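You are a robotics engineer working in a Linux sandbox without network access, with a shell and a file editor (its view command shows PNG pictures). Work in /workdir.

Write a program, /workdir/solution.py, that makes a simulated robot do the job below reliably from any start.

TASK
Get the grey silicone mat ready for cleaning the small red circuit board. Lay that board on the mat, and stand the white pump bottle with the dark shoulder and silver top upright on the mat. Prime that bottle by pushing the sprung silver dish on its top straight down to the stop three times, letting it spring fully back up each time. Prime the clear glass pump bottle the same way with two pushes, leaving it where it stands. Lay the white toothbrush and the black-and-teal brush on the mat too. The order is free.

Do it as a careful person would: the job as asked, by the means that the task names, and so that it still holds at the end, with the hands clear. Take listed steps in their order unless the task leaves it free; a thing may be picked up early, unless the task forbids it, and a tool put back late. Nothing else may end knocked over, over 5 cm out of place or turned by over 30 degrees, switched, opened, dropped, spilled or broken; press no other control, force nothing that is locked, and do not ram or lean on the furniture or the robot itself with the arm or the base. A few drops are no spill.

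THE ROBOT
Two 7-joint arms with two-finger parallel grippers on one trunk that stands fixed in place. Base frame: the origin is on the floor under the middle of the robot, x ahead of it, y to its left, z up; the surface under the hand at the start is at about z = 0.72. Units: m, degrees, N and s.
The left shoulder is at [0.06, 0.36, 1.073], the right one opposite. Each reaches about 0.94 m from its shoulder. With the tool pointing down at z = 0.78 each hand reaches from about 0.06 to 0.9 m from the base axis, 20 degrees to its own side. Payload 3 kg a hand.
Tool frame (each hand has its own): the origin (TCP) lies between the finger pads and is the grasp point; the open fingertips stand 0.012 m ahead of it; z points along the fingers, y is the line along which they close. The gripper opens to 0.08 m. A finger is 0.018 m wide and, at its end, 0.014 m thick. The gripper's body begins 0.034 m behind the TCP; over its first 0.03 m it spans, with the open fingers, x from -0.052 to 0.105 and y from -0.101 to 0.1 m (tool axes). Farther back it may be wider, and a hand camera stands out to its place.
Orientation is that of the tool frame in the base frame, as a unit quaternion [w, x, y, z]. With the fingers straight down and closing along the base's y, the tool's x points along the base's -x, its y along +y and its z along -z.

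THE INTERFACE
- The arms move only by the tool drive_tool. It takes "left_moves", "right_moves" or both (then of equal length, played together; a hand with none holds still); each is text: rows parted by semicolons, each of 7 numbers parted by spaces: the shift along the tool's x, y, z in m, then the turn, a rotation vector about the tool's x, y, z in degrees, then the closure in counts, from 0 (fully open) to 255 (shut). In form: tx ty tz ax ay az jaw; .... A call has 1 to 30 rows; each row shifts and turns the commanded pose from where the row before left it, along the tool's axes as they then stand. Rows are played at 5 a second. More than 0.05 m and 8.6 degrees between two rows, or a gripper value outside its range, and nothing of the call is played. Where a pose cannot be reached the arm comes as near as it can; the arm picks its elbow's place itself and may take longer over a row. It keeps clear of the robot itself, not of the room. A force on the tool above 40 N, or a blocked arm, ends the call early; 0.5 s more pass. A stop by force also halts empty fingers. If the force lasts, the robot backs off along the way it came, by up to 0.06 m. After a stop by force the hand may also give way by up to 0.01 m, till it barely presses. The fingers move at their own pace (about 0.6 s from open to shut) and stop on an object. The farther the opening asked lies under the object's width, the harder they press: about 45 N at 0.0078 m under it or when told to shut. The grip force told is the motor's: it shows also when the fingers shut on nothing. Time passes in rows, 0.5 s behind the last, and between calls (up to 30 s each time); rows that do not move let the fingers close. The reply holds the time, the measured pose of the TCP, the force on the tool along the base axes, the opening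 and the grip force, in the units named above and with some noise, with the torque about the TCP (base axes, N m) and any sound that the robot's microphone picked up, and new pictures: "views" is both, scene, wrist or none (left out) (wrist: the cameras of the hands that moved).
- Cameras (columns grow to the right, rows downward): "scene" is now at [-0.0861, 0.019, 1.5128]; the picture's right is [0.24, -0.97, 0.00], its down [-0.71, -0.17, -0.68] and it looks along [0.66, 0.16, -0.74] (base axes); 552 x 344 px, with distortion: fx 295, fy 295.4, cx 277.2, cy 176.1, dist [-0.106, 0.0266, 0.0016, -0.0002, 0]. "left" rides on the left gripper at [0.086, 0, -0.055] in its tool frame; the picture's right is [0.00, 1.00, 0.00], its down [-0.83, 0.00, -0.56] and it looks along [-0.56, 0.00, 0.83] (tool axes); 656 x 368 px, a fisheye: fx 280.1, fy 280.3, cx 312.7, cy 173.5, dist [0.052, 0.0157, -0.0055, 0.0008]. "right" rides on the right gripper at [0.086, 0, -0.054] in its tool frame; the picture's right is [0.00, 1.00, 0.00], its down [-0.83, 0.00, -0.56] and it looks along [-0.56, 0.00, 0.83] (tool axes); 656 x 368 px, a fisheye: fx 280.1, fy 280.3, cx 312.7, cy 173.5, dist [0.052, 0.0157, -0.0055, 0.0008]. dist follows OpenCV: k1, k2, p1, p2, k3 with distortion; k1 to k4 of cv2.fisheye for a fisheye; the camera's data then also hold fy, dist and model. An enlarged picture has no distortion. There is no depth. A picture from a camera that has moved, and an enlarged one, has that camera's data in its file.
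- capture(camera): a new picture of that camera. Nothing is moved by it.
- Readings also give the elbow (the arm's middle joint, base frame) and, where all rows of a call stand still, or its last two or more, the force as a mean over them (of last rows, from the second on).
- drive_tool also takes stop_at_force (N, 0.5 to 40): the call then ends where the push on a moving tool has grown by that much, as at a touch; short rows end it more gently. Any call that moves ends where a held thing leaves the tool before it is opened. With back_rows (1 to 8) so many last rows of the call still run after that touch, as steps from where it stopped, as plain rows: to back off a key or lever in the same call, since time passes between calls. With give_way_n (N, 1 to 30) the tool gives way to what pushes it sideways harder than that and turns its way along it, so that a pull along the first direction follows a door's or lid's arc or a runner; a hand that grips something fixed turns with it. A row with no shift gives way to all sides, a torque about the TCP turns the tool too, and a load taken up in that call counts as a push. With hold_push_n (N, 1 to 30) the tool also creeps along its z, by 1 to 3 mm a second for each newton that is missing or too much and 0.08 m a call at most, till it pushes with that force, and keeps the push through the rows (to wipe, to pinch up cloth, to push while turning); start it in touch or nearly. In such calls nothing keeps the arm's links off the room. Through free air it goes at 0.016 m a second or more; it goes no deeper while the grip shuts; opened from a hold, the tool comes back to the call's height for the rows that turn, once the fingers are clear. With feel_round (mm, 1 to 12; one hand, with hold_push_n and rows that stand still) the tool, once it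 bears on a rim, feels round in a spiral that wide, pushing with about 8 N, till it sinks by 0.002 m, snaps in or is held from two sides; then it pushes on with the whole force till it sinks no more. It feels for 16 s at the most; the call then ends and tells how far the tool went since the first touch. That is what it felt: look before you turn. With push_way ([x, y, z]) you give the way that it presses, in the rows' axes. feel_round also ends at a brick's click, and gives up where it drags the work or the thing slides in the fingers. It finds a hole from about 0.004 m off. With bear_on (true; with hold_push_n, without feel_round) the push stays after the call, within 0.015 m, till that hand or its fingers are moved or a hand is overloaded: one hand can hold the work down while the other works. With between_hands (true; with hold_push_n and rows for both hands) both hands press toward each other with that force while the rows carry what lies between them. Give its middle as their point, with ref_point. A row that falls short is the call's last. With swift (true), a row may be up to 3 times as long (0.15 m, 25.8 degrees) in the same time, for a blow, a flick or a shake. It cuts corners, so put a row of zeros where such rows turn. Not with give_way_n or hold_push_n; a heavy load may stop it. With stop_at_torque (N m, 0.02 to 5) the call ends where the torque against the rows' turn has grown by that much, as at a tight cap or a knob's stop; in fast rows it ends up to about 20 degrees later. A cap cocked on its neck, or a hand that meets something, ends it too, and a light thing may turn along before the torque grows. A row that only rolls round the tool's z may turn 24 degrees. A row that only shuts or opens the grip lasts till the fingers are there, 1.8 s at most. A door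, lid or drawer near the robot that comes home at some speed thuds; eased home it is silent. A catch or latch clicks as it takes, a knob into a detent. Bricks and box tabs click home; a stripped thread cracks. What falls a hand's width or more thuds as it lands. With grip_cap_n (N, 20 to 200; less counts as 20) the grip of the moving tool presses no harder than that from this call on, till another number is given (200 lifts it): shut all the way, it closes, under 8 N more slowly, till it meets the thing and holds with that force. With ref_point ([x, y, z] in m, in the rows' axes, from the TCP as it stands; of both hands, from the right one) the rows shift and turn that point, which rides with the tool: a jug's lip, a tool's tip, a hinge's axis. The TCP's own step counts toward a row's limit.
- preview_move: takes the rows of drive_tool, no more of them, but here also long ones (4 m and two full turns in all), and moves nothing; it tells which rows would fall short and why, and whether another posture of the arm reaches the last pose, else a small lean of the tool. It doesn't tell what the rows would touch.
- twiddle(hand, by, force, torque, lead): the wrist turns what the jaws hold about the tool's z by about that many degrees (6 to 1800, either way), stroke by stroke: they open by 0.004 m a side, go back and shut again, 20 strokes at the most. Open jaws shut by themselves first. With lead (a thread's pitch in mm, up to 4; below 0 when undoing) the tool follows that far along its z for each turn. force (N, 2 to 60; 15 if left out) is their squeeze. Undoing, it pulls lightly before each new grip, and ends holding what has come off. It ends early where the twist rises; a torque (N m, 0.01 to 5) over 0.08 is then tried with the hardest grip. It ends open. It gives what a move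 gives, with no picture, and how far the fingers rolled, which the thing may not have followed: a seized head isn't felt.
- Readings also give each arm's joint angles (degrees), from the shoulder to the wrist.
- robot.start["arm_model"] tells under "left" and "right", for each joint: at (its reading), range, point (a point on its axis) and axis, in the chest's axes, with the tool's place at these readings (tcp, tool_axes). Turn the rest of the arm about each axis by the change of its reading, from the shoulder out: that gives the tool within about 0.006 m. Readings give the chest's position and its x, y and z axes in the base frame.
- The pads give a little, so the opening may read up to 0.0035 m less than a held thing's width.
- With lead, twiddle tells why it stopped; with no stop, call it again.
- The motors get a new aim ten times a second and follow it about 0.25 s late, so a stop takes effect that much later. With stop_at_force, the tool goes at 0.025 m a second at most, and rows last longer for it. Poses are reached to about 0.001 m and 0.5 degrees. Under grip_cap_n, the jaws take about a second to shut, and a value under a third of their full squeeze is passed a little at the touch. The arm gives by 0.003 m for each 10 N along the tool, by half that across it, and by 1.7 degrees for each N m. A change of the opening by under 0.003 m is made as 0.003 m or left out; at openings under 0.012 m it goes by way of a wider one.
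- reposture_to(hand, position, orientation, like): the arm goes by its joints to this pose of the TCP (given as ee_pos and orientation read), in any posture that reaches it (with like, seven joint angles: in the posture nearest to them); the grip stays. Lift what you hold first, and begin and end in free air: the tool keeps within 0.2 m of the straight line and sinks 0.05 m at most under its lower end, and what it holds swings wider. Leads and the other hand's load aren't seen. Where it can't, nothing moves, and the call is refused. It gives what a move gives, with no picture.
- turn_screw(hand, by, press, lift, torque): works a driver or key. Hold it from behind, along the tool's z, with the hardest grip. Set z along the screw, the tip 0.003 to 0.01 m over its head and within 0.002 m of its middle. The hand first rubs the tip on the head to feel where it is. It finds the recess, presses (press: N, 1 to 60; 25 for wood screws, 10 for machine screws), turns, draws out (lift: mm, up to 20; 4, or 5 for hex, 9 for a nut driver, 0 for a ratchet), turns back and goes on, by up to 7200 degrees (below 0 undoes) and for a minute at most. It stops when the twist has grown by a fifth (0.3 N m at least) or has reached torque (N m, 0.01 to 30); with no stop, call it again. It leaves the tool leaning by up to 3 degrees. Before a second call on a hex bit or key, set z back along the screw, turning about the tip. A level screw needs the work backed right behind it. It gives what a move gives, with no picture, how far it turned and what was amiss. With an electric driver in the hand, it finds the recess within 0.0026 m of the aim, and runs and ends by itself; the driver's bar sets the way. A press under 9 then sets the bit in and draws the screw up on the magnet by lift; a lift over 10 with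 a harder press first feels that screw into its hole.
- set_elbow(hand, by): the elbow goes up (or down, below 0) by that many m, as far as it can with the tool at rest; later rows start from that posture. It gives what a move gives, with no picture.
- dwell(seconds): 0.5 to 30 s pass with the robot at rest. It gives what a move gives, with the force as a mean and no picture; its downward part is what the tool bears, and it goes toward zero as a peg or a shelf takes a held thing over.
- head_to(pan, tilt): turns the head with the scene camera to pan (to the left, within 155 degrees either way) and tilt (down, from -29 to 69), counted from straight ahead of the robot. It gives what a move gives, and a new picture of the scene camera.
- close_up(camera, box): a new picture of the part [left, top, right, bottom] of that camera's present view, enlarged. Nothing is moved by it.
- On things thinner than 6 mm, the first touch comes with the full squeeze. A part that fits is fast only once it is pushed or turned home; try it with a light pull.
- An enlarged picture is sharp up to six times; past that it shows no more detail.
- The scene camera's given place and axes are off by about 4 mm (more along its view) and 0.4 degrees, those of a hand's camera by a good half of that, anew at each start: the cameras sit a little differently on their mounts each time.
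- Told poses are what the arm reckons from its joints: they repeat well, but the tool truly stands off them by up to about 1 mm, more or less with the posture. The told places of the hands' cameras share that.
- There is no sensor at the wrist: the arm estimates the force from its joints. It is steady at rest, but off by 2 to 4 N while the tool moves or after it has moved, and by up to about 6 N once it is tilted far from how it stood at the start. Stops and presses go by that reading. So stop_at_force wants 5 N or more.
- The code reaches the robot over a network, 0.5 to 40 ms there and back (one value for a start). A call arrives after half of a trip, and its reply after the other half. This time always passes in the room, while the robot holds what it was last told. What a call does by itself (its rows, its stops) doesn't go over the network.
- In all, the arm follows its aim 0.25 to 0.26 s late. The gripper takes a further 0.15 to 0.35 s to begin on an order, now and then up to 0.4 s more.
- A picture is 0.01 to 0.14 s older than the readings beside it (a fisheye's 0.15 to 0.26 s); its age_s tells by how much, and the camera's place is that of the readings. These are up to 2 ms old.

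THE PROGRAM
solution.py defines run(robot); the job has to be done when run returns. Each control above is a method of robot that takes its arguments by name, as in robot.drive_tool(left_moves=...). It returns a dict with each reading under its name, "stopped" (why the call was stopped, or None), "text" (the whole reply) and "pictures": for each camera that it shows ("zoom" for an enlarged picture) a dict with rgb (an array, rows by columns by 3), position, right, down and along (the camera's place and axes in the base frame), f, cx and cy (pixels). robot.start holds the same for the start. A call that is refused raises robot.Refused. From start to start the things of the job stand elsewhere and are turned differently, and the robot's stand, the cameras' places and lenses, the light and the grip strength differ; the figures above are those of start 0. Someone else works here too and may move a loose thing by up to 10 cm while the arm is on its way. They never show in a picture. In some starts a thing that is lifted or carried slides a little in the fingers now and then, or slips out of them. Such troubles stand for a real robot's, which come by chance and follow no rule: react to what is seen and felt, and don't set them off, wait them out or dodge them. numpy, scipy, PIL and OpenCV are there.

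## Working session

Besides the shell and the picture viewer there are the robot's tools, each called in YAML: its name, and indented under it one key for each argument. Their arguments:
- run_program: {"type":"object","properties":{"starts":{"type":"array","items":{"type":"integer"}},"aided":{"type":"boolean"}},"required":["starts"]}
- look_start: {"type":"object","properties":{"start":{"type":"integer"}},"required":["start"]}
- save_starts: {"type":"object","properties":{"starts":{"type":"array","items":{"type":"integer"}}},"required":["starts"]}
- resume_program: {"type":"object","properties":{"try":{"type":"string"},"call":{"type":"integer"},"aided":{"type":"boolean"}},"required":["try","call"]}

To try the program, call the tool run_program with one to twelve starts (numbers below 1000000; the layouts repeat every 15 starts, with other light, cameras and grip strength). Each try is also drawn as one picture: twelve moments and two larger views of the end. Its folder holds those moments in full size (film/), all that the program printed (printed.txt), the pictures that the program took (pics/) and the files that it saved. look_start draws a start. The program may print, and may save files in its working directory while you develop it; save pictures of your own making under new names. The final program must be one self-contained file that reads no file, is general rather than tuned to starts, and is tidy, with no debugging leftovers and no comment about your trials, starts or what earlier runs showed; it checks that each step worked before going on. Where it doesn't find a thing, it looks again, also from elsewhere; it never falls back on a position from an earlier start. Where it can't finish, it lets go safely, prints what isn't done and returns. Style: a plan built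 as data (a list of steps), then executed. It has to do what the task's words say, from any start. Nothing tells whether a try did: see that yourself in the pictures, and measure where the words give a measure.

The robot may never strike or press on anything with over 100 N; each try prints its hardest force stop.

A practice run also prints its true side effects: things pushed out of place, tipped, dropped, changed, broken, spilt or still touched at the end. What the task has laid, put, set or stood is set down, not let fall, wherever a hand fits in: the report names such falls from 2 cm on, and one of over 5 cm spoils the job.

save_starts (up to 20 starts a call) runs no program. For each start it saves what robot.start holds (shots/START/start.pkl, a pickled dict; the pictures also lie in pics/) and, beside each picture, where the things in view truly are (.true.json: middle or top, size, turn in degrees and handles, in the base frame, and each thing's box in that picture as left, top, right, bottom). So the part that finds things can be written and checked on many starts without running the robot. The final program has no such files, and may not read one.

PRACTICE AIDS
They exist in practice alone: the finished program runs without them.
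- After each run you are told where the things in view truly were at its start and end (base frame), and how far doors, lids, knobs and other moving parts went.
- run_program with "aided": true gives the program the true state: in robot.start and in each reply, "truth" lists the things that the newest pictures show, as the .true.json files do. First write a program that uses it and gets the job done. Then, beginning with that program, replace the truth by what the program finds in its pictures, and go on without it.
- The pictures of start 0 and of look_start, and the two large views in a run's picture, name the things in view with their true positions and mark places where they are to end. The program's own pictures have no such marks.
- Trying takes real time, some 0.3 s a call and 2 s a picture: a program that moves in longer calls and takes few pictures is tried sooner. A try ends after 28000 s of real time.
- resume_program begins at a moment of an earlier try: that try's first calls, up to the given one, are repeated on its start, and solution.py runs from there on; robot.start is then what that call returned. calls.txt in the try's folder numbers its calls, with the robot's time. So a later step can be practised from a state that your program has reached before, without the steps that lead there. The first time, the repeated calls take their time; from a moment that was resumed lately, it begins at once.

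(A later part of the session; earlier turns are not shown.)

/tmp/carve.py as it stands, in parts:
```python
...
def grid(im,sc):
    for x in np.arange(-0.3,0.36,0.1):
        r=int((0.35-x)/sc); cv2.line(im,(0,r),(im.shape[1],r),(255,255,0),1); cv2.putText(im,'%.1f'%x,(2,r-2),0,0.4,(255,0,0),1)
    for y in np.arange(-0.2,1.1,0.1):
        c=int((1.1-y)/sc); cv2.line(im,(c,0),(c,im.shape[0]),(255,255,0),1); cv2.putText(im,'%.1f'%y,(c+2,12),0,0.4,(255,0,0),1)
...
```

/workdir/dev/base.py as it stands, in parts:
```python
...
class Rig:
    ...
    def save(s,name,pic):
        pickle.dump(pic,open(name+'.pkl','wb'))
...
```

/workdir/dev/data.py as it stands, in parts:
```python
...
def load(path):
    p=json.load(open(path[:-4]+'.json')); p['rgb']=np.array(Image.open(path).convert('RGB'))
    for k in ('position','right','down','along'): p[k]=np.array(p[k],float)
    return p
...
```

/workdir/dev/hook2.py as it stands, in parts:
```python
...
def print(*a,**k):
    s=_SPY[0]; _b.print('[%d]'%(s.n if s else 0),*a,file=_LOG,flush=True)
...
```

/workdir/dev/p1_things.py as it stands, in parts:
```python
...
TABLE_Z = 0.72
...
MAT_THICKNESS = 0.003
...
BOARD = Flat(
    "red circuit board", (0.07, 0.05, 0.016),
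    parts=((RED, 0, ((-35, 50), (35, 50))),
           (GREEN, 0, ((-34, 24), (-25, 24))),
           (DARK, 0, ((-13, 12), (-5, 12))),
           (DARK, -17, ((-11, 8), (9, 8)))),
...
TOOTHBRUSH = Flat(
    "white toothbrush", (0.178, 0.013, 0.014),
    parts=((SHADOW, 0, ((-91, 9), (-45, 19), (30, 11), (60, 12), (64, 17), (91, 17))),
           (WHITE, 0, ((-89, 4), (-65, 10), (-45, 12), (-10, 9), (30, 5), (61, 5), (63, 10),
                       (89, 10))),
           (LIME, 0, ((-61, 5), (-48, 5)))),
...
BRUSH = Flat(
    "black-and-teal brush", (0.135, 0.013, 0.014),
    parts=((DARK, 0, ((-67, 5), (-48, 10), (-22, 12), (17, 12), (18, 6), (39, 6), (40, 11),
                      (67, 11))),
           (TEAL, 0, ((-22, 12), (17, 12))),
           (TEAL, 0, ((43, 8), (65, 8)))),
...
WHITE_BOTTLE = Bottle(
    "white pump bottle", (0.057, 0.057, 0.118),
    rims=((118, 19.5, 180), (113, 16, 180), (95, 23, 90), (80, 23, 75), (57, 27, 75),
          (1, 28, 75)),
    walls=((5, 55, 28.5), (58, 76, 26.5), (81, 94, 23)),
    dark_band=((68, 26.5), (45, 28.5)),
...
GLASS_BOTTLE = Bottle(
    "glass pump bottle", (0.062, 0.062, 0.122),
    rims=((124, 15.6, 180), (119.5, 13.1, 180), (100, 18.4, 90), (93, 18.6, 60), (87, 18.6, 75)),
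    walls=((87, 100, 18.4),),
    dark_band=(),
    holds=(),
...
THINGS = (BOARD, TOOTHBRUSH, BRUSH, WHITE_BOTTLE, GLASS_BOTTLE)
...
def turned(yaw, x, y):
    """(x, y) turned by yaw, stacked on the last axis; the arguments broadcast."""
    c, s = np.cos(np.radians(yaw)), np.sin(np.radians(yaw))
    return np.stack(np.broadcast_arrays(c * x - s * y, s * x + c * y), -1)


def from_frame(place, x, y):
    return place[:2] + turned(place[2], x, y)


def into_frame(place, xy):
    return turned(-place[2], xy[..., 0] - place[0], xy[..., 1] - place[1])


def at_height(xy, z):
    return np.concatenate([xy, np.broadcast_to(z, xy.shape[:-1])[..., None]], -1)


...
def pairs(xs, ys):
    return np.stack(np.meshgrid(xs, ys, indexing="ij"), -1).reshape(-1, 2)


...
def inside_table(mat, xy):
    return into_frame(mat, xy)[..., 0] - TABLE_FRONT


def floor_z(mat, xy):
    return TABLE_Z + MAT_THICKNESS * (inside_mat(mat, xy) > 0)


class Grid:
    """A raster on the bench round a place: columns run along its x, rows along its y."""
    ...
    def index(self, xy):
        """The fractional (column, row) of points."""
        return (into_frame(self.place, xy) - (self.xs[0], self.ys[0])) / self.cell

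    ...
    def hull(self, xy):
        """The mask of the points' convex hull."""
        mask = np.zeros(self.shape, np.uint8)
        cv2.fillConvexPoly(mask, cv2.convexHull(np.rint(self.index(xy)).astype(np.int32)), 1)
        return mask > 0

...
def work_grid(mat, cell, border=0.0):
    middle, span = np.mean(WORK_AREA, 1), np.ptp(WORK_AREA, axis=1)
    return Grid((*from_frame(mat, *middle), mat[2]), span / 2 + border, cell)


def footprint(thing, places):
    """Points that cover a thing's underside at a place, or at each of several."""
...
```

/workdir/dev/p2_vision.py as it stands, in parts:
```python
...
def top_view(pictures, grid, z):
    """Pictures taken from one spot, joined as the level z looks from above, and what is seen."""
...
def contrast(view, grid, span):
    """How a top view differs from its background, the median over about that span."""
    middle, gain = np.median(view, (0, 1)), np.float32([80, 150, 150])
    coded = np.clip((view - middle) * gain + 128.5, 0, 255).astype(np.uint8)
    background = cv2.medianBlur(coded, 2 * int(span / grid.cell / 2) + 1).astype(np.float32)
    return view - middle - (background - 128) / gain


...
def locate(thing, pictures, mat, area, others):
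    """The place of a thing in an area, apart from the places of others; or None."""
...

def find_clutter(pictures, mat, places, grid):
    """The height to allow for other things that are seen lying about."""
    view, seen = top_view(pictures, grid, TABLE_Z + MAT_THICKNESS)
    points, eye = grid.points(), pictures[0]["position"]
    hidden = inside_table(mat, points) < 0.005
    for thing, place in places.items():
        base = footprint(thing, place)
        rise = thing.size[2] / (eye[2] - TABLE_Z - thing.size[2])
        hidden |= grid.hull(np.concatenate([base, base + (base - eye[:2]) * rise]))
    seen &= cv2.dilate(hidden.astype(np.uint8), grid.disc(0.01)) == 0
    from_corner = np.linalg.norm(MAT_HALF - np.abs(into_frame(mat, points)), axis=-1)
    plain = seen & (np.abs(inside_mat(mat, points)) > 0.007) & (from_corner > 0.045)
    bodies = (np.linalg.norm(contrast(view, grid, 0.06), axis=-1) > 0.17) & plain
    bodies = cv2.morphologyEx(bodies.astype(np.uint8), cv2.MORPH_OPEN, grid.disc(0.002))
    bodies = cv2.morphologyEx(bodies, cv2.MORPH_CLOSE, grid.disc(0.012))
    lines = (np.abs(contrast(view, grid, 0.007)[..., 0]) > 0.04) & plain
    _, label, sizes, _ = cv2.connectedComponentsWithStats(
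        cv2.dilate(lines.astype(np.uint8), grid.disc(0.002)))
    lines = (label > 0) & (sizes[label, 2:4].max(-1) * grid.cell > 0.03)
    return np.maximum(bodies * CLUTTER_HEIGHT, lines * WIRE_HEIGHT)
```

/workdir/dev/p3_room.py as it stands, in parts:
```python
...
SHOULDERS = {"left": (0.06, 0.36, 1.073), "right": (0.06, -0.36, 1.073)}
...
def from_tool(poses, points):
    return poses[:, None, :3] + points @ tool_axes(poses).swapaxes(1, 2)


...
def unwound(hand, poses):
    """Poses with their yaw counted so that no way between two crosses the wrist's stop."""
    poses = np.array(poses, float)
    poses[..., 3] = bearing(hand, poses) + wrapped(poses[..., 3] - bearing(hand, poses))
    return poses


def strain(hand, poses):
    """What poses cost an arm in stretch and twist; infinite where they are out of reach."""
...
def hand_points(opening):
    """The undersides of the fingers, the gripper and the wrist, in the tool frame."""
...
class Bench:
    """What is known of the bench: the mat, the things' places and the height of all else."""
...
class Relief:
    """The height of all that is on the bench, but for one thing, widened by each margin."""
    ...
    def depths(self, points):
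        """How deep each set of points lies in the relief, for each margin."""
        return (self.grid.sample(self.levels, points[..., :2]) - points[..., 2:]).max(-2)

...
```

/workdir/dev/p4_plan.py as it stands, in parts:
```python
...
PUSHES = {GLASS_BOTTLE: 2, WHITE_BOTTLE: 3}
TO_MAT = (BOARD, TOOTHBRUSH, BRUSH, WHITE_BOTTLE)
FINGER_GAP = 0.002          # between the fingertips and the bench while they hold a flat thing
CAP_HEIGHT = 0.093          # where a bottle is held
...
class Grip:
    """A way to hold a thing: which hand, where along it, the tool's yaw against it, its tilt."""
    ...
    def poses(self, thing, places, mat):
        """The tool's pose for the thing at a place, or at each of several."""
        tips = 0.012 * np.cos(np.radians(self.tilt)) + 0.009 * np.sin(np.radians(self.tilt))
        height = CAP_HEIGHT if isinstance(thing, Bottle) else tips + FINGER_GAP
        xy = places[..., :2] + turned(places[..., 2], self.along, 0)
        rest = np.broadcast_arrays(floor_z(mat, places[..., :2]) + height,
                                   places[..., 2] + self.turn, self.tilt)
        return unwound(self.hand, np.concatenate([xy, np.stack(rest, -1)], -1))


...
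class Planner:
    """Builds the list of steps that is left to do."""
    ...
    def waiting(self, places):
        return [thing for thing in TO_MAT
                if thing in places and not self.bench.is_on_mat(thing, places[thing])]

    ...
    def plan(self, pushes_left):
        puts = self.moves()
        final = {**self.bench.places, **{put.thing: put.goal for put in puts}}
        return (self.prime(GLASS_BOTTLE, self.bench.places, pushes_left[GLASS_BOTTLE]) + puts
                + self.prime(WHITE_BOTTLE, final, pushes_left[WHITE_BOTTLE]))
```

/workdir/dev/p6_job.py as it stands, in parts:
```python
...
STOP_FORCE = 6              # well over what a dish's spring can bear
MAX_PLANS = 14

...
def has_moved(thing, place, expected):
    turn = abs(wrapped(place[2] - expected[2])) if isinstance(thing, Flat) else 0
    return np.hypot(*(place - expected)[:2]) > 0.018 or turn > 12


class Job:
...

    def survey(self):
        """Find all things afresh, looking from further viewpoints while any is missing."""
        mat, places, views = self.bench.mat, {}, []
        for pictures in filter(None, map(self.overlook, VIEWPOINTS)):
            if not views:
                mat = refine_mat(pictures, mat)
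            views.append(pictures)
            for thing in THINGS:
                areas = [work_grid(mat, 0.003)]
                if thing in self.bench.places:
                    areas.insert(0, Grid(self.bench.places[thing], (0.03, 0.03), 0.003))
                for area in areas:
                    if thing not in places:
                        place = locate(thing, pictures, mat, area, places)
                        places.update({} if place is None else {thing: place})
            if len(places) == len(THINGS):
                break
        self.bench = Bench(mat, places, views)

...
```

```bash
cd /workdir; awk -F'[][]' '$2>=137 && $2<=178' runs/010_start35/log.txt | grep "board\|STOP" | cut -c1-260; awk '$1>=152 && $1<=164' runs/010_start35/spy.txt | cut -c1-200; ls runs/010_start35/pics | sed -n '1,400p' | grep "^1[45]" | tr '\n' ' '
```

```text
[137] Planning anew: the red circuit board has slipped out of the fingers.
[142]       loc board 3 21 0.61 [  0.5    -0.098 -81.   ] err [ 1. 15.] -179
[142]       put the red circuit board at (0.50, -0.18) with the left hand Grip(hand='left', along=-0.012, turn=0, tilt=0, width=0.05) [  0.496  -0.179 269.617]
[142] Now: put the red circuit board at (0.50, -0.18) with the left hand.
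[147]       loc board 1 31 0.74 [ 0.498 -0.116 98.   ] err [-1. -3.] 0
[147] Planning anew: the red circuit board has been moved.
[152]       loc board 3 21 0.79 [ 0.501 -0.115 99.   ] err [ 2. -2.] 1
[152]       put the red circuit board at (0.50, -0.19) with the left hand Grip(hand='left', along=-0.021, turn=180, tilt=0, width=0.05) [  0.496  -0.193 134.867]
[152] Now: put the red circuit board at (0.50, -0.19) with the left hand.
[155]       loc board 1 31 0.74 [ 0.499 -0.116 98.   ] err [ 0. -3.] 0
[161]       STOPPED stopped in row 1 (left hand): the force on the tool passed its limit at 40 N (the readings are from after the stop); the commanded pose is now the measured one [0.5022, -0.1373, 0.7355] 0.0556
[162] Planning anew: the fingers didn't close on the red circuit board.
[168]       loc board 3 21 0.79 [ 0.502 -0.114 98.   ] err [ 3. -1.] 0
[168]       put the red circuit board at (0.50, -0.19) with the right hand Grip(hand='right', along=-0.021, turn=0, tilt=0, width=0.05) [ 0.497 -0.192 29.7  ]
[168] Now: put the red circuit board at (0.50, -0.19) with the right hand.
[172]       loc board 1 31 0.80 [ 0.499 -0.108 98.   ] err [-0.  5.] 0
153 left rows=29  t=359.9 pos=[0.497, -0.096, 0.9305] F=[0.7, 0.3, 0.3] w=0.0262 J=[47.5, 23.4, -1.5, 108.1, 1.2, 48.5, -35.9]
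157 left rows=1  t=361.5 pos=[0.4966, -0.0959, 0.9303] F=[0.8, 0.5, 0.2] w=0.0759 J=[47.5, 23.4, -1.5, 108.2, 1.2, 48.4, -35.8]
158 left rows=10  t=364.1 pos=[0.5021, -0.1368, 0.7948] F=[0.7, 0.0, 0.0] w=0.0759 J=[49.3, 42.3, -1.0, 99.2, 1.1, 38.5, -34.1]
159 left rows=20 6 t=368.6 pos=[0.502, -0.137, 0.7362] F=[0.6, 0.7, 1.4] w=0.0759 J=[48.9, 49.5, -0.6, 96.5, 0.7, 34.0, -33.9]
160 left rows=3 6 t=369.7 pos=[0.5021, -0.1368, 0.7353] F=[0.9, 0.9, 3.8] w=0.0759 J=[48.9, 49.6, -0.5, 96.4, 0.6, 33.9, -34.2]
161 left rows=1  t=370.7 pos=[0.5022, -0.1373, 0.7355] F=[1.5, 0.5, 1.4] w=0.0556 J=[49.0, 49.7, -0.7, 96.3, 0.5, 34.0, -34.0]
162 left rows=1  t=371.6 pos=[0.5022, -0.1373, 0.7354] F=[1.5, 0.5, 1.3] w=0.0756 J=[49.0, 49.7, -0.7, 96.3, 0.5, 34.0, -34.0]
163 left rows=10  t=374.1 pos=[0.5024, -0.1363, 0.93] F=[0.9, 0.5, 0.0] w=0.0756 J=[47.5, 28.8, 0.8, 99.5, -0.3, 51.8, -33.7]
164 left rows=29  t=380.4 pos=[0.536, 0.0277, 1.1499] F=[0.5, -0.2, -1.0] w=0.0756 J=[42.4, 7.2, -9.4, 96.7, 4.9, 82.0, 32.0]
146_right.json 146_right.png 147_zoom.json 147_zoom.png 148_zoom.json 148_zoom.png 149_zoom.json 149_zoom.png 152_right.json 152_right.png 153_zoom.json 153_zoom.png 
```

```bash
cd /workdir; grep -v "loc \|dish" runs/010_start33/log.txt | cut -c1-190 | head -60; ls runs/010_start33/pics | tail -12; ls runs/010_start33/film
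```

```text
[7]   PLAN 152s mat [ 0.547 -0.521 -0.5  ]
[7]       put the white toothbrush at (0.53, -0.33) with the right hand Grip(hand='right', along=-0.03, turn=0, tilt=0, width=0.011) [ 0.528 -0.331 -0.5  ]
[7]       put the red circuit board at (0.44, -0.24) with the left hand Grip(hand='left', along=0.0, turn=0, tilt=0, width=0.05) [  0.439  -0.24  314.5  ]
[7]       put the white pump bottle at (0.53, -0.27) with the right hand Grip(hand='right', along=0.0, turn=30, tilt=0, width=0.046) [ 0.529 -0.271 -0.5  ]
[7]       put the black-and-teal brush at (0.38, -0.32) with the left hand Grip(hand='left', along=-0.004, turn=0, tilt=0, width=0.012) [  0.379  -0.32  269.5  ]
[14]     push 11.5 6.2 0.007 True
[22]     push 10.1 6.0 0.007 True
[23] Now: put the white toothbrush at (0.53, -0.33) with the right hand.
[32]     touch None
[33]     width 0.0103 0.011
[34]       TRUTH cleaning toothbrush [0.458, 0.292, 0.727] 73.0 -> [0.459, 0.291, 0.742] 73.0 1
[35]       TRUTH cleaning toothbrush [0.459, 0.291, 0.742] 73.0 -> [0.466, 0.011, 0.744] 73.0 0
[36]       TRUTH cleaning toothbrush [0.466, 0.011, 0.744] 73.0 -> [0.498, -0.253, 0.747] 47.0 2
[37]       TRUTH cleaning toothbrush [0.498, -0.253, 0.747] 47.0 -> [0.531, -0.331, 0.744] 0.0 5
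[38]       TRUTH cleaning toothbrush [0.531, -0.331, 0.744] 0.0 -> [0.529, -0.33, 0.732] -1.0 1
[39]     down 0.0019000000000000128
[46] Now: put the red circuit board at (0.44, -0.24) with the left hand.
[55]     touch None
[56]     width 0.049 0.05
[57]       TRUTH charger board [0.374, 0.023, 0.728] -34.0 -> [0.374, 0.025, 0.743] -34.0 1
[58]       TRUTH charger board [0.374, 0.025, 0.743] -34.0 -> [0.414, -0.144, 0.746] -44.0 0
[59]       TRUTH charger board [0.414, -0.144, 0.746] -44.0 -> [0.436, -0.24, 0.745] -46.0 0
[60]       TRUTH charger board [0.436, -0.24, 0.745] -46.0 -> [0.439, -0.24, 0.734] -46.0 1
[61]     down 9.999999999998899e-05
[68] Now: put the white pump bottle at (0.53, -0.27) with the right hand.
[77]     touch None
[78]     width 0.0456 0.046
[79]       TRUTH alcohol pump bottle [0.623, 0.051, 0.767] 179.0 -> [0.622, 0.051, 0.781] 179.0 1
[80]       TRUTH alcohol pump bottle [0.622, 0.051, 0.781] 179.0 -> [0.441, -0.082, 0.782] 179.0 1
[81]       TRUTH alcohol pump bottle [0.441, -0.082, 0.782] 179.0 -> [0.533, -0.27, 0.802] 179.0 1
[82]       TRUTH alcohol pump bottle [0.533, -0.27, 0.802] 179.0 -> [0.532, -0.269, 0.773] 179.0 1
[83]     down 0.000500000000000056
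[95] Now: put the black-and-teal brush at (0.38, -0.32) with the left hand.
[104]     touch None
[105]     width 0.0103 0.012
[106]       TRUTH detail brush [0.587, 0.154, 0.727] -22.0 -> [0.586, 0.153, 0.741] -22.0 0
[107]       TRUTH detail brush [0.586, 0.153, 0.741] -22.0 -> [0.374, -0.056, 0.738] -58.0 1
[108]       TRUTH detail brush [0.374, -0.056, 0.738] -58.0 -> [0.38, -0.321, 0.756] -90.0 2
[109]       TRUTH detail brush [0.38, -0.321, 0.756] -90.0 -> [0.378, -0.32, 0.731] -90.0 1
[110]     down 0.0045000000000000595
[130]     push 14.9 5.4 0.007 True
[138]     push 19.0 5.5 0.007 True
[146]     push 14.6 5.5 0.007 True
[158]   PLAN 0s mat [ 0.546 -0.521 -0.583]
[159] The mat is ready.
[159] real 385s
181_zoom.json
181_zoom.png
182_zoom.json
182_zoom.png
185_right.json
185_right.png
186_zoom.json
186_zoom.png
187_zoom.json
187_zoom.png
188_zoom.json
188_zoom.png
00_0s.png
01_50s.png
02_68s.png
03_84s.png
04_109s.png
05_132s.png
06_158s.png
07_196s.png
08_234s.png
09_267s.png
10_320s.png
11_376s.png
```

```bash
cd /workdir; python3 -c "
from PIL import Image
ims=[Image.open('runs/010_start33/pics/%s_zoom.png'%n).convert('RGB') for n in ('180','186')]
import os
print([i.size for i in ims])
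w=sum(i.width for i in ims);h=max(i.height for i in ims)
o=Image.new('RGB',(w,h));x=0
for i in ims:o.paste(i,(x,0));x+=i.width
o.thumbnail((1500,800));o.save('/tmp/v.png')"; awk -F'[][]' '$2>=146' runs/010_start33/log.txt | grep "loc " | cut -c1-120
```

```text
[(656, 656), (656, 656)]
[153]       loc board 3 21 0.83 [  0.435  -0.237 -44.   ] err [-3.  3.] 2
[153]       loc toothbrush 3 21 0.40 None 
[153]       loc toothbrush 3 335 0.40 None 
[153]       loc brush 3 21 0.82 [  0.374  -0.318 -91.   ] err [-4.  1.] -1
[153]       loc white 3 21 0.80 [ 0.529 -0.266  0.   ] err [-3.  3.] 
[153]       loc glass 3 21 0.57 [ 0.679 -0.279  0.   ] err [-6.  6.] 
[158]       loc toothbrush 3 21 0.77 [ 0.526 -0.327  0.   ] err [-2.  3.] 0
```

View /tmp/v.png

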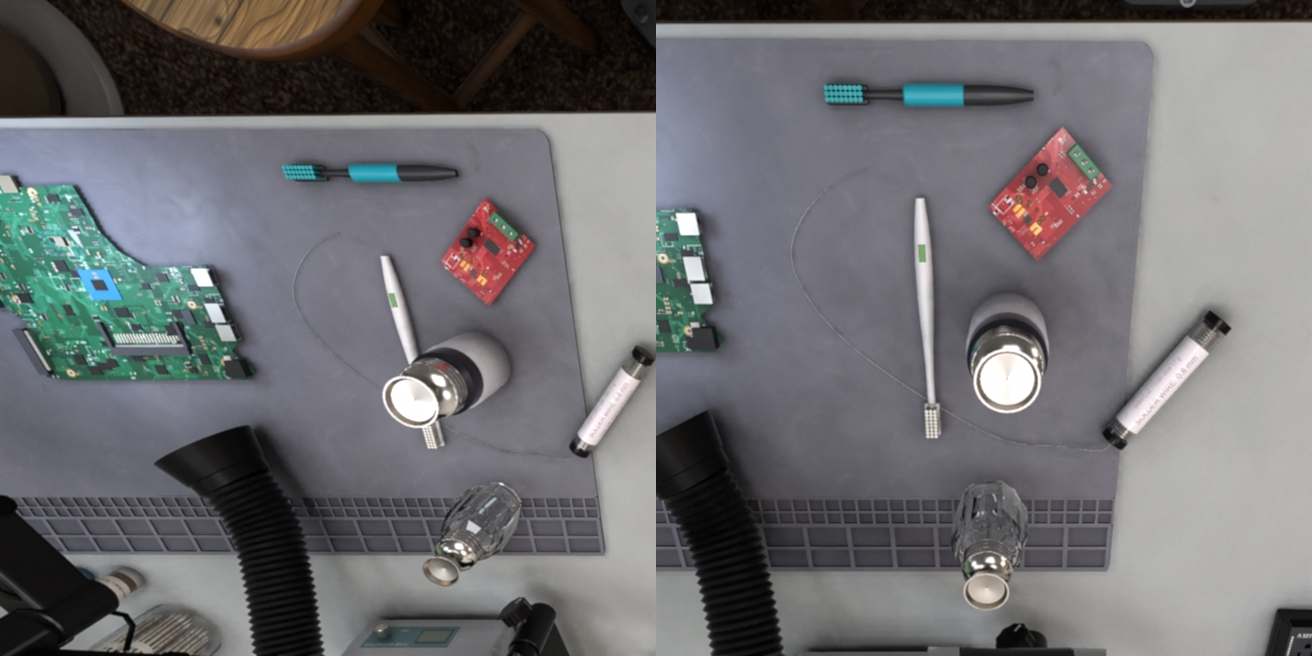

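```bash
cd /workdir/dev; cat data.py | head -50; ls ../runs/010_start33/pics | head -20 | tr '\n' ' '
```

```text
import json, glob, pickle, numpy as np, cv2, os
from PIL import Image
def load(path):
    p=json.load(open(path[:-4]+'.json')); p['rgb']=np.array(Image.open(path).convert('RGB'))
    for k in ('position','right','down','along'): p[k]=np.array(p[k],float)
    return p
def shot_truth(s):
    T={}
    for c in ['scene','left','right']:
        for t in json.load(open(f'/workdir/shots/{s}/pics/000_{c}.true.json'))['things']: T[t['name']]=t
    return T
def run_pics(run):
    """[(picture, log entry)] of a run"""
    log=json.load(open(run+'/truthlog.json')); out=[]; used=set()
    for f in sorted(glob.glob(run+'/pics/*.png')):
        j=json.load(open(f[:-4]+'.json')); key=np.array([j['f'],j['cx']]+j['position'])
        for i,e in enumerate(log):
            if i not in used and 'key' in e and np.abs(np.array(e['key'])-key).max()<2e-4:
                used.add(i); out.append((f,e)); break
    return out
000_left.json 000_left.png 000_right.json 000_right.png 000_scene.json 000_scene.png 006_right.json 006_right.png 007_zoom.json 007_zoom.png 008_zoom.json 008_zoom.png 009_zoom.json 009_zoom.png 012_right.json 012_right.png 013_zoom.json 013_zoom.png 024_right.json 024_right.png 
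```

```bash
cd /workdir/dev; cat > /workdir/dev/core.py <<'E'
import os
_d=os.path.dirname(os.path.abspath(__file__))
exec(''.join(open(_d+'/'+f).read() for f in ('p1_things.py','p2_vision.py','p3_room.py','p4_plan.py','p5_arm.py','p6_job.py')))
def first_survey(run):
    import glob, data
    fs=sorted(glob.glob(run+'/pics/*_zoom.png'))[:3]
    return [data.load(f) for f in fs]
def logged(run):
    import re
    L=open(run+'/log.txt').read().split('\n'); places={}
    key={'board':BOARD,'toothbrush':TOOTHBRUSH,'brush':BRUSH,'white':WHITE_BOTTLE,'glass':GLASS_BOTTLE}
    for l in L:
        m=re.search(r'loc (\w+) \d+ \d+ [\d.]+ \[(.*?)\]',l)
        if m: places[key[m[1]]]=np.array(m[2].split(),float)
        m=re.search(r'PLAN .*mat \[(.*?)\]',l)
        if m: return np.array(m[1].split(),float),places
E
cat > t_wire.py <<'E'
from core import *
import sys
out=[]
for run in sys.argv[1:]:
    pics=first_survey(run); mat,places=logged(run)
    g=work_grid(mat,0.001); c=find_clutter(pics,mat,places,g)
    v,_=top_view(pics,g,TABLE_Z+MAT_THICKNESS); im=np.clip(np.exp(v[...,0])*1.2,0,255).astype(np.uint8); im=np.stack([im]*3,-1)
    im[(c>0)&(c<0.02),2]=255; im[c>0.02,0]=255
    out.append(im[:430])
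cv2.imwrite('/tmp/v.png',np.vstack([np.hstack(out[i:i+3]) for i in range(0,len(out),3)]))
E
python3 t_wire.py ../runs/010_start3{3,0,1,2,6,8}
```

```text
(no output)
```

View /tmp/v.png

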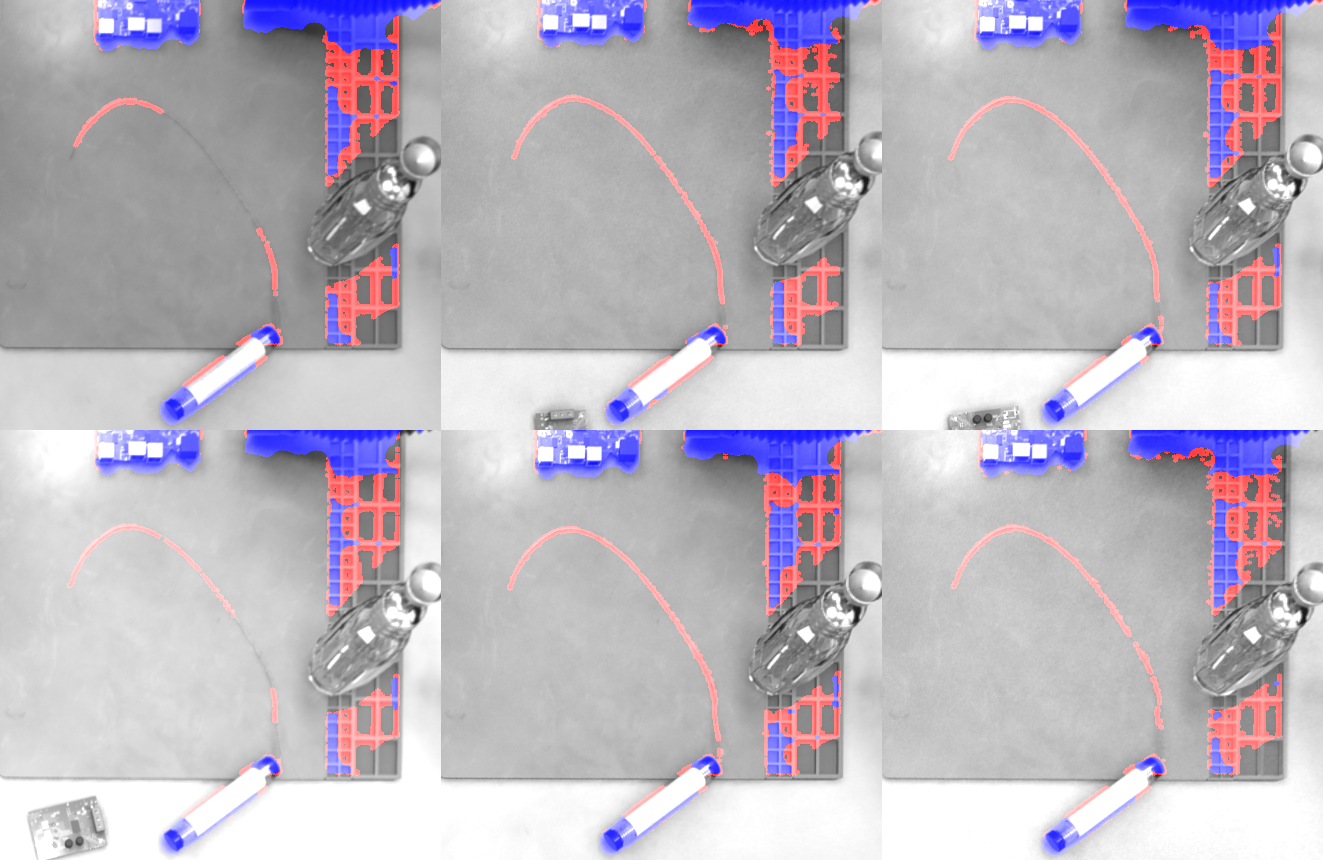

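```bash
cd /workdir/dev; python3 - <<'E'
p='p2_vision.py'; s=open(p).read()
s=s.replace('''    lines = (np.abs(contrast(view, grid, 0.007)[..., 0]) > 0.04) & plain
''','''    lines = (streaks(contrast(view, grid, 0.007)[..., 0].clip(-0.05, 0.05)) > 0.02) & plain
''')
s=s.replace('''def find_clutter(''','''def streaks(image, reach=8):
    """The strongest mean of an image along any short line through each pixel."""
    means = []
    for angle in range(0, 180, 12):
        ends = np.rint(reach + turned(angle, np.array((-reach, reach)), 0)).astype(int).tolist()
        line = cv2.line(np.zeros((2 * reach + 1, 2 * reach + 1), np.float32), *ends, 1)
        means.append(np.abs(cv2.filter2D(image, -1, line / line.sum())))
    return np.max(means, 0)


def find_clutter(''')
open(p,'w').write(s)
E
sed -i 's/out.append(im\[:430\])/out.append(cv2.resize(im[:430],None,fx=.62,fy=.62,interpolation=cv2.INTER_AREA))/; s/out\[i:i+3\]) for i in range(0,len(out),3)/out[i:i+5]) for i in range(0,len(out),5)/' t_wire.py
python3 t_wire.py ../runs/010_start3{3,0,1,2,4,5,6,7,8,9} ../runs/009_start{20,22,25,26,28}
```

```text
(no output)
```

View /tmp/v.png

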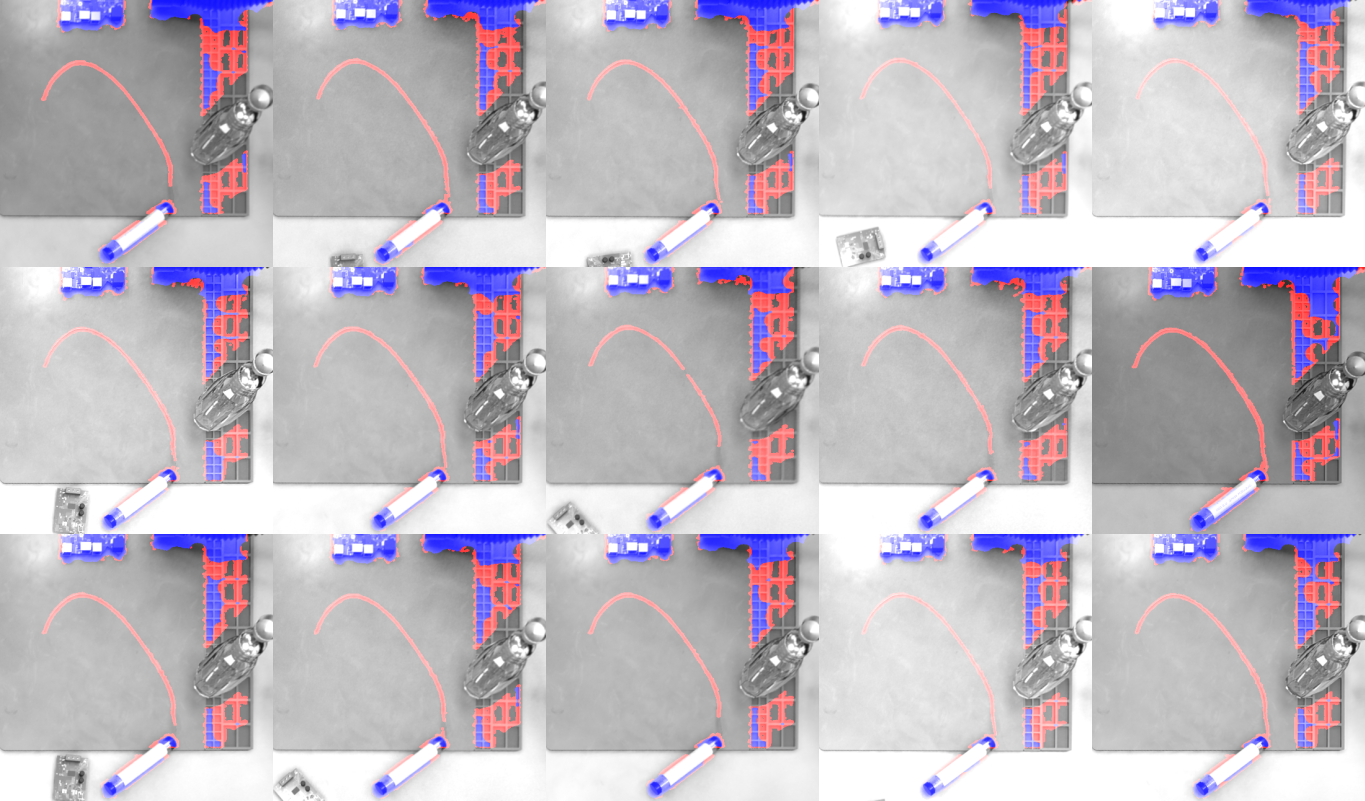

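```bash
cd /workdir/dev; nproc; python3 - <<'E'
p='p4_plan.py'; s=open(p).read()
a=s.index('        tips = 0.012 * np.cos'); b=s.index('        return unwound(self.hand, np.concatenate([xy')
s=s[:a]+'''        xy, yaw = places[..., :2] + turned(places[..., 2], self.along, 0), places[..., 2] + self.turn
        if isinstance(thing, Bottle):
            z = floor_z(mat, xy) + CAP_HEIGHT
        else:
            tips = pairs((-0.012, 0.012), np.multiply((-1, 1), self.opening / 2 + 0.016))
            z = (floor_z(mat, xy[..., None, :] + turned(yaw[..., None], *tips.T)).max(-1)
                 + FINGER_GAP + turned(self.tilt, 0.012, -0.009)[0])
        rest = np.broadcast_arrays(z, yaw, self.tilt)
'''+s[b:]
open(p,'w').write(s)
p='p6_job.py'; s=open(p).read()
a=s.index('            for thing in THINGS:\n                areas'); b=s.index('            if len(places) == len(THINGS):')
s=s[:a]+'''            for thing in THINGS:
                if thing not in places:
                    place = self.find(thing, pictures, mat, places)
                    places.update({} if place is None else {thing: place})
'''+s[b:]
s=s.replace('''    def survey(self):''','''    def find(self, thing, pictures, mat, others):
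        """The place of a thing if it is where it was, else the best anywhere; or None."""
        last = self.bench.places.get(thing)
        if last is not None:
            place = locate(thing, pictures, mat, Grid(last, (0.03, 0.03), 0.003), others)
            if place is not None and not has_moved(thing, place, last):
                return place
        return locate(thing, pictures, mat, work_grid(mat, 0.003), others)

    def survey(self):''')
s=s.replace("MAX_PLANS = 14","MAX_PLANS = 20")
open(p,'w').write(s)
E
cat > t_stress.py <<'E'
from core import *
import sys, glob, time
from multiprocessing import Pool
cv2.setNumThreads(1)
runs=sorted(glob.glob('../runs/010_start*')+glob.glob('../runs/009_start2[59]')+glob.glob('../runs/009_start26'))
def one(seed):
    rng=np.random.default_rng(seed); run=runs[seed%len(runs)]
    pics=first_survey(run); mat,places=logged(run)
    bench=Bench(mat,places,[pics])
    thing=TO_MAT[rng.integers(4)]
    rel=Relief(bench,places,thing)
    for _ in range(1000):
        p=places[thing]+np.array([*turned(rng.uniform(0,360),rng.uniform(0.04,0.1),0),0])
        fp=footprint(thing,p)
        if rel.depths(at_height(fp,floor_z(mat,fp))[None])[0,0]<0.004 and inside_table(mat,fp).min()>0.005: break
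    bench.places={**places,thing:p}
    t=time.time(); pl=Planner(bench,[]); plan=pl.plan(PUSHES)
    final={**bench.places,**{s.thing:s.goal for s in plan if isinstance(s,Put)}}
    ok=not pl.waiting(final) and sum(isinstance(s,Prime) for s in plan)==2
    return seed,run[-7:],thing.name,np.round(into_frame(mat,p),3).tolist(),round(p[2]),ok,len(plan),[t_.name for t_ in pl.waiting(final)],round(time.time()-t)
if __name__=='__main__':
    with Pool(int(sys.argv[3])) as P:
        n=0
        for r in P.imap_unordered(one,range(int(sys.argv[1]),int(sys.argv[2]))):
            n+=1
            if not r[5] or r[6]!=6: print(r,flush=True)
        print('done',n)
E
OMP_NUM_THREADS=1 OPENBLAS_NUM_THREADS=1 timeout 570 python3 t_stress.py 0 60 $(nproc)
```

```text
2
(7, 'start34', 'white pump bottle', [0.158, 0.511], 0, False, 5, ['white pump bottle'], 18)
(46, 'start26', 'black-and-teal brush', [0.039, 0.782], 161, False, 5, ['black-and-teal brush'], 15)
```

```bash
cd /workdir/dev; cat > t_case.py <<'E'
from core import *
import sys
run,name,x,y,yaw=sys.argv[1],sys.argv[2],*map(float,sys.argv[3:6])
thing={'b':BOARD,'t':TOOTHBRUSH,'r':BRUSH,'w':WHITE_BOTTLE}[name]
pics=first_survey(run); mat,places=logged(run); bench=Bench(mat,places,[pics])
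p=np.array([*from_frame(mat,x,y),yaw]); bench.places={thing:p,GLASS_BOTTLE:places[GLASS_BOTTLE]}
rel=Relief(bench,bench.places,thing)
for hand in SHOULDERS:
  for tilt in (0,10,20,30):
    for along,turn,width,c in thing.holds:
      r=[]
      for more in range(0,360,15 if name=='w' else 180):
        g=Grip(hand,along,turn+more,tilt,width); pose=g.poses(thing,p[None],mat)
        r.append('%s/%.0f'%('%.0f'%strain(hand,pose)[0] if strain(hand,pose)[0]<np.inf else '-',1000*rel.depths(from_tool(pose,hand_points(g.opening)))[0,0]))
      print(hand,tilt,along,' '.join(r))
h=np.clip(bench.heights*2500,0,255).astype(np.uint8); im=np.stack([h]*3,-1); im[bench.grid.hull(footprint(thing,p))]=(0,0,255)
cv2.imwrite('/tmp/v.png',cv2.resize(im[70:-70,70:-40],None,fx=2,fy=2))
E
python3 t_case.py ../runs/010_start34 w 0.158 0.511 0; python3 t_case.py ../runs/009_start26 r 0.039 0.782 161 | grep "left"
```

```text
left 0 0.0 -/-81 -/-81 -/-81 -/-81 -/-81 -/-54 -/-54 -/-54 -/-54 -/-81 -/-81 -/-81 -/-59 -/-59 -/-59 -/-81 -/-81 -/-54 -/-54 -/-54 -/-54 -/-81 -/-81 -/-81
left 10 0.0 -/-80 -/-80 -/-80 -/-80 -/-80 -/-80 -/-58 -/-49 -/-49 -/-49 -/-80 -/-80 -/-40 -/87 -/92 -/92 -/104 -/102 -/82 -/82 -/-58 -/-80 -/-80 -/-80
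left 20 0.0 -/-79 -/-79 -/-79 -/-79 -/-79 -/-79 -/-61 -/-44 -/-44 -/-44 -/-79 -/-79 -/104 -/143 -/163 -/171 -/163 -/142 -/133 -/109 -/72 -/-79 -/-79 -/-79
left 30 0.0 2/-71 -/-71 -/-71 -/-71 -/-71 -/-71 -/-62 -/-50 -/-37 -/-37 -/-71 -/-71 -/148 -/188 -/212 -/217 -/212 -/188 -/157 -/127 -/89 2/-71 2/-71 2/-71
right 0 0.0 -/-81 -/-81 -/-81 -/-81 -/-81 -/-54 -/-54 -/-54 -/-54 -/-81 -/-81 -/-81 -/-59 -/-59 -/-59 -/-81 -/-81 -/-54 -/-54 -/-54 -/-54 -/-81 -/-81 -/-81
right 10 0.0 -/-80 -/-80 -/-80 -/-80 -/-80 -/-80 -/-58 -/-49 -/-49 -/-49 -/-80 -/-80 -/-40 -/87 -/92 -/92 -/104 -/102 -/82 -/82 -/-58 -/-80 -/-80 -/-80
right 20 0.0 -/-79 -/-79 -/-79 -/-79 -/-79 -/-79 -/-61 -/-44 -/-44 -/-44 -/-79 -/-79 -/104 -/143 -/163 -/171 -/163 -/142 -/133 -/109 -/72 -/-79 -/-79 -/-79
right 30 0.0 -/-71 -/-71 -/-71 -/-71 -/-71 -/-71 -/-62 -/-50 -/-37 -/-37 -/-71 -/-71 -/148 -/188 -/212 -/217 -/212 -/188 -/157 -/127 -/89 -/-71 -/-71 -/-71
left 0 -0.004 -/77 0/77
left 0 0.009 -/77 0/77
left 0 -0.018 -/77 0/77
left 0 -0.034 -/77 0/77
left 0 -0.05 -/77 0/77
left 0 0.028 -/50 0/50
left 0 0.052 -/35 0/35
left 10 -0.004 -/77 0/77
left 10 0.009 -/77 0/74
left 10 -0.018 -/77 0/77
left 10 -0.034 -/77 0/77
left 10 -0.05 -/87 0/77
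left 10 0.028 -/50 0/33
left 10 0.052 -/38 0/29
left 20 -0.004 -/77 0/77
left 20 0.009 -/77 0/77
left 20 -0.018 -/77 0/77
left 20 -0.034 -/139 0/77
left 20 -0.05 -/193 0/77
left 20 0.028 -/52 0/26
left 20 0.052 -/43 0/-2
left 30 -0.004 -/126 0/77
left 30 0.009 -/77 0/77
left 30 -0.018 -/183 0/77
left 30 -0.034 -/221 0/77
left 30 -0.05 -/242 0/77
left 30 0.028 -/54 0/24
left 30 0.052 -/58 0/5
```

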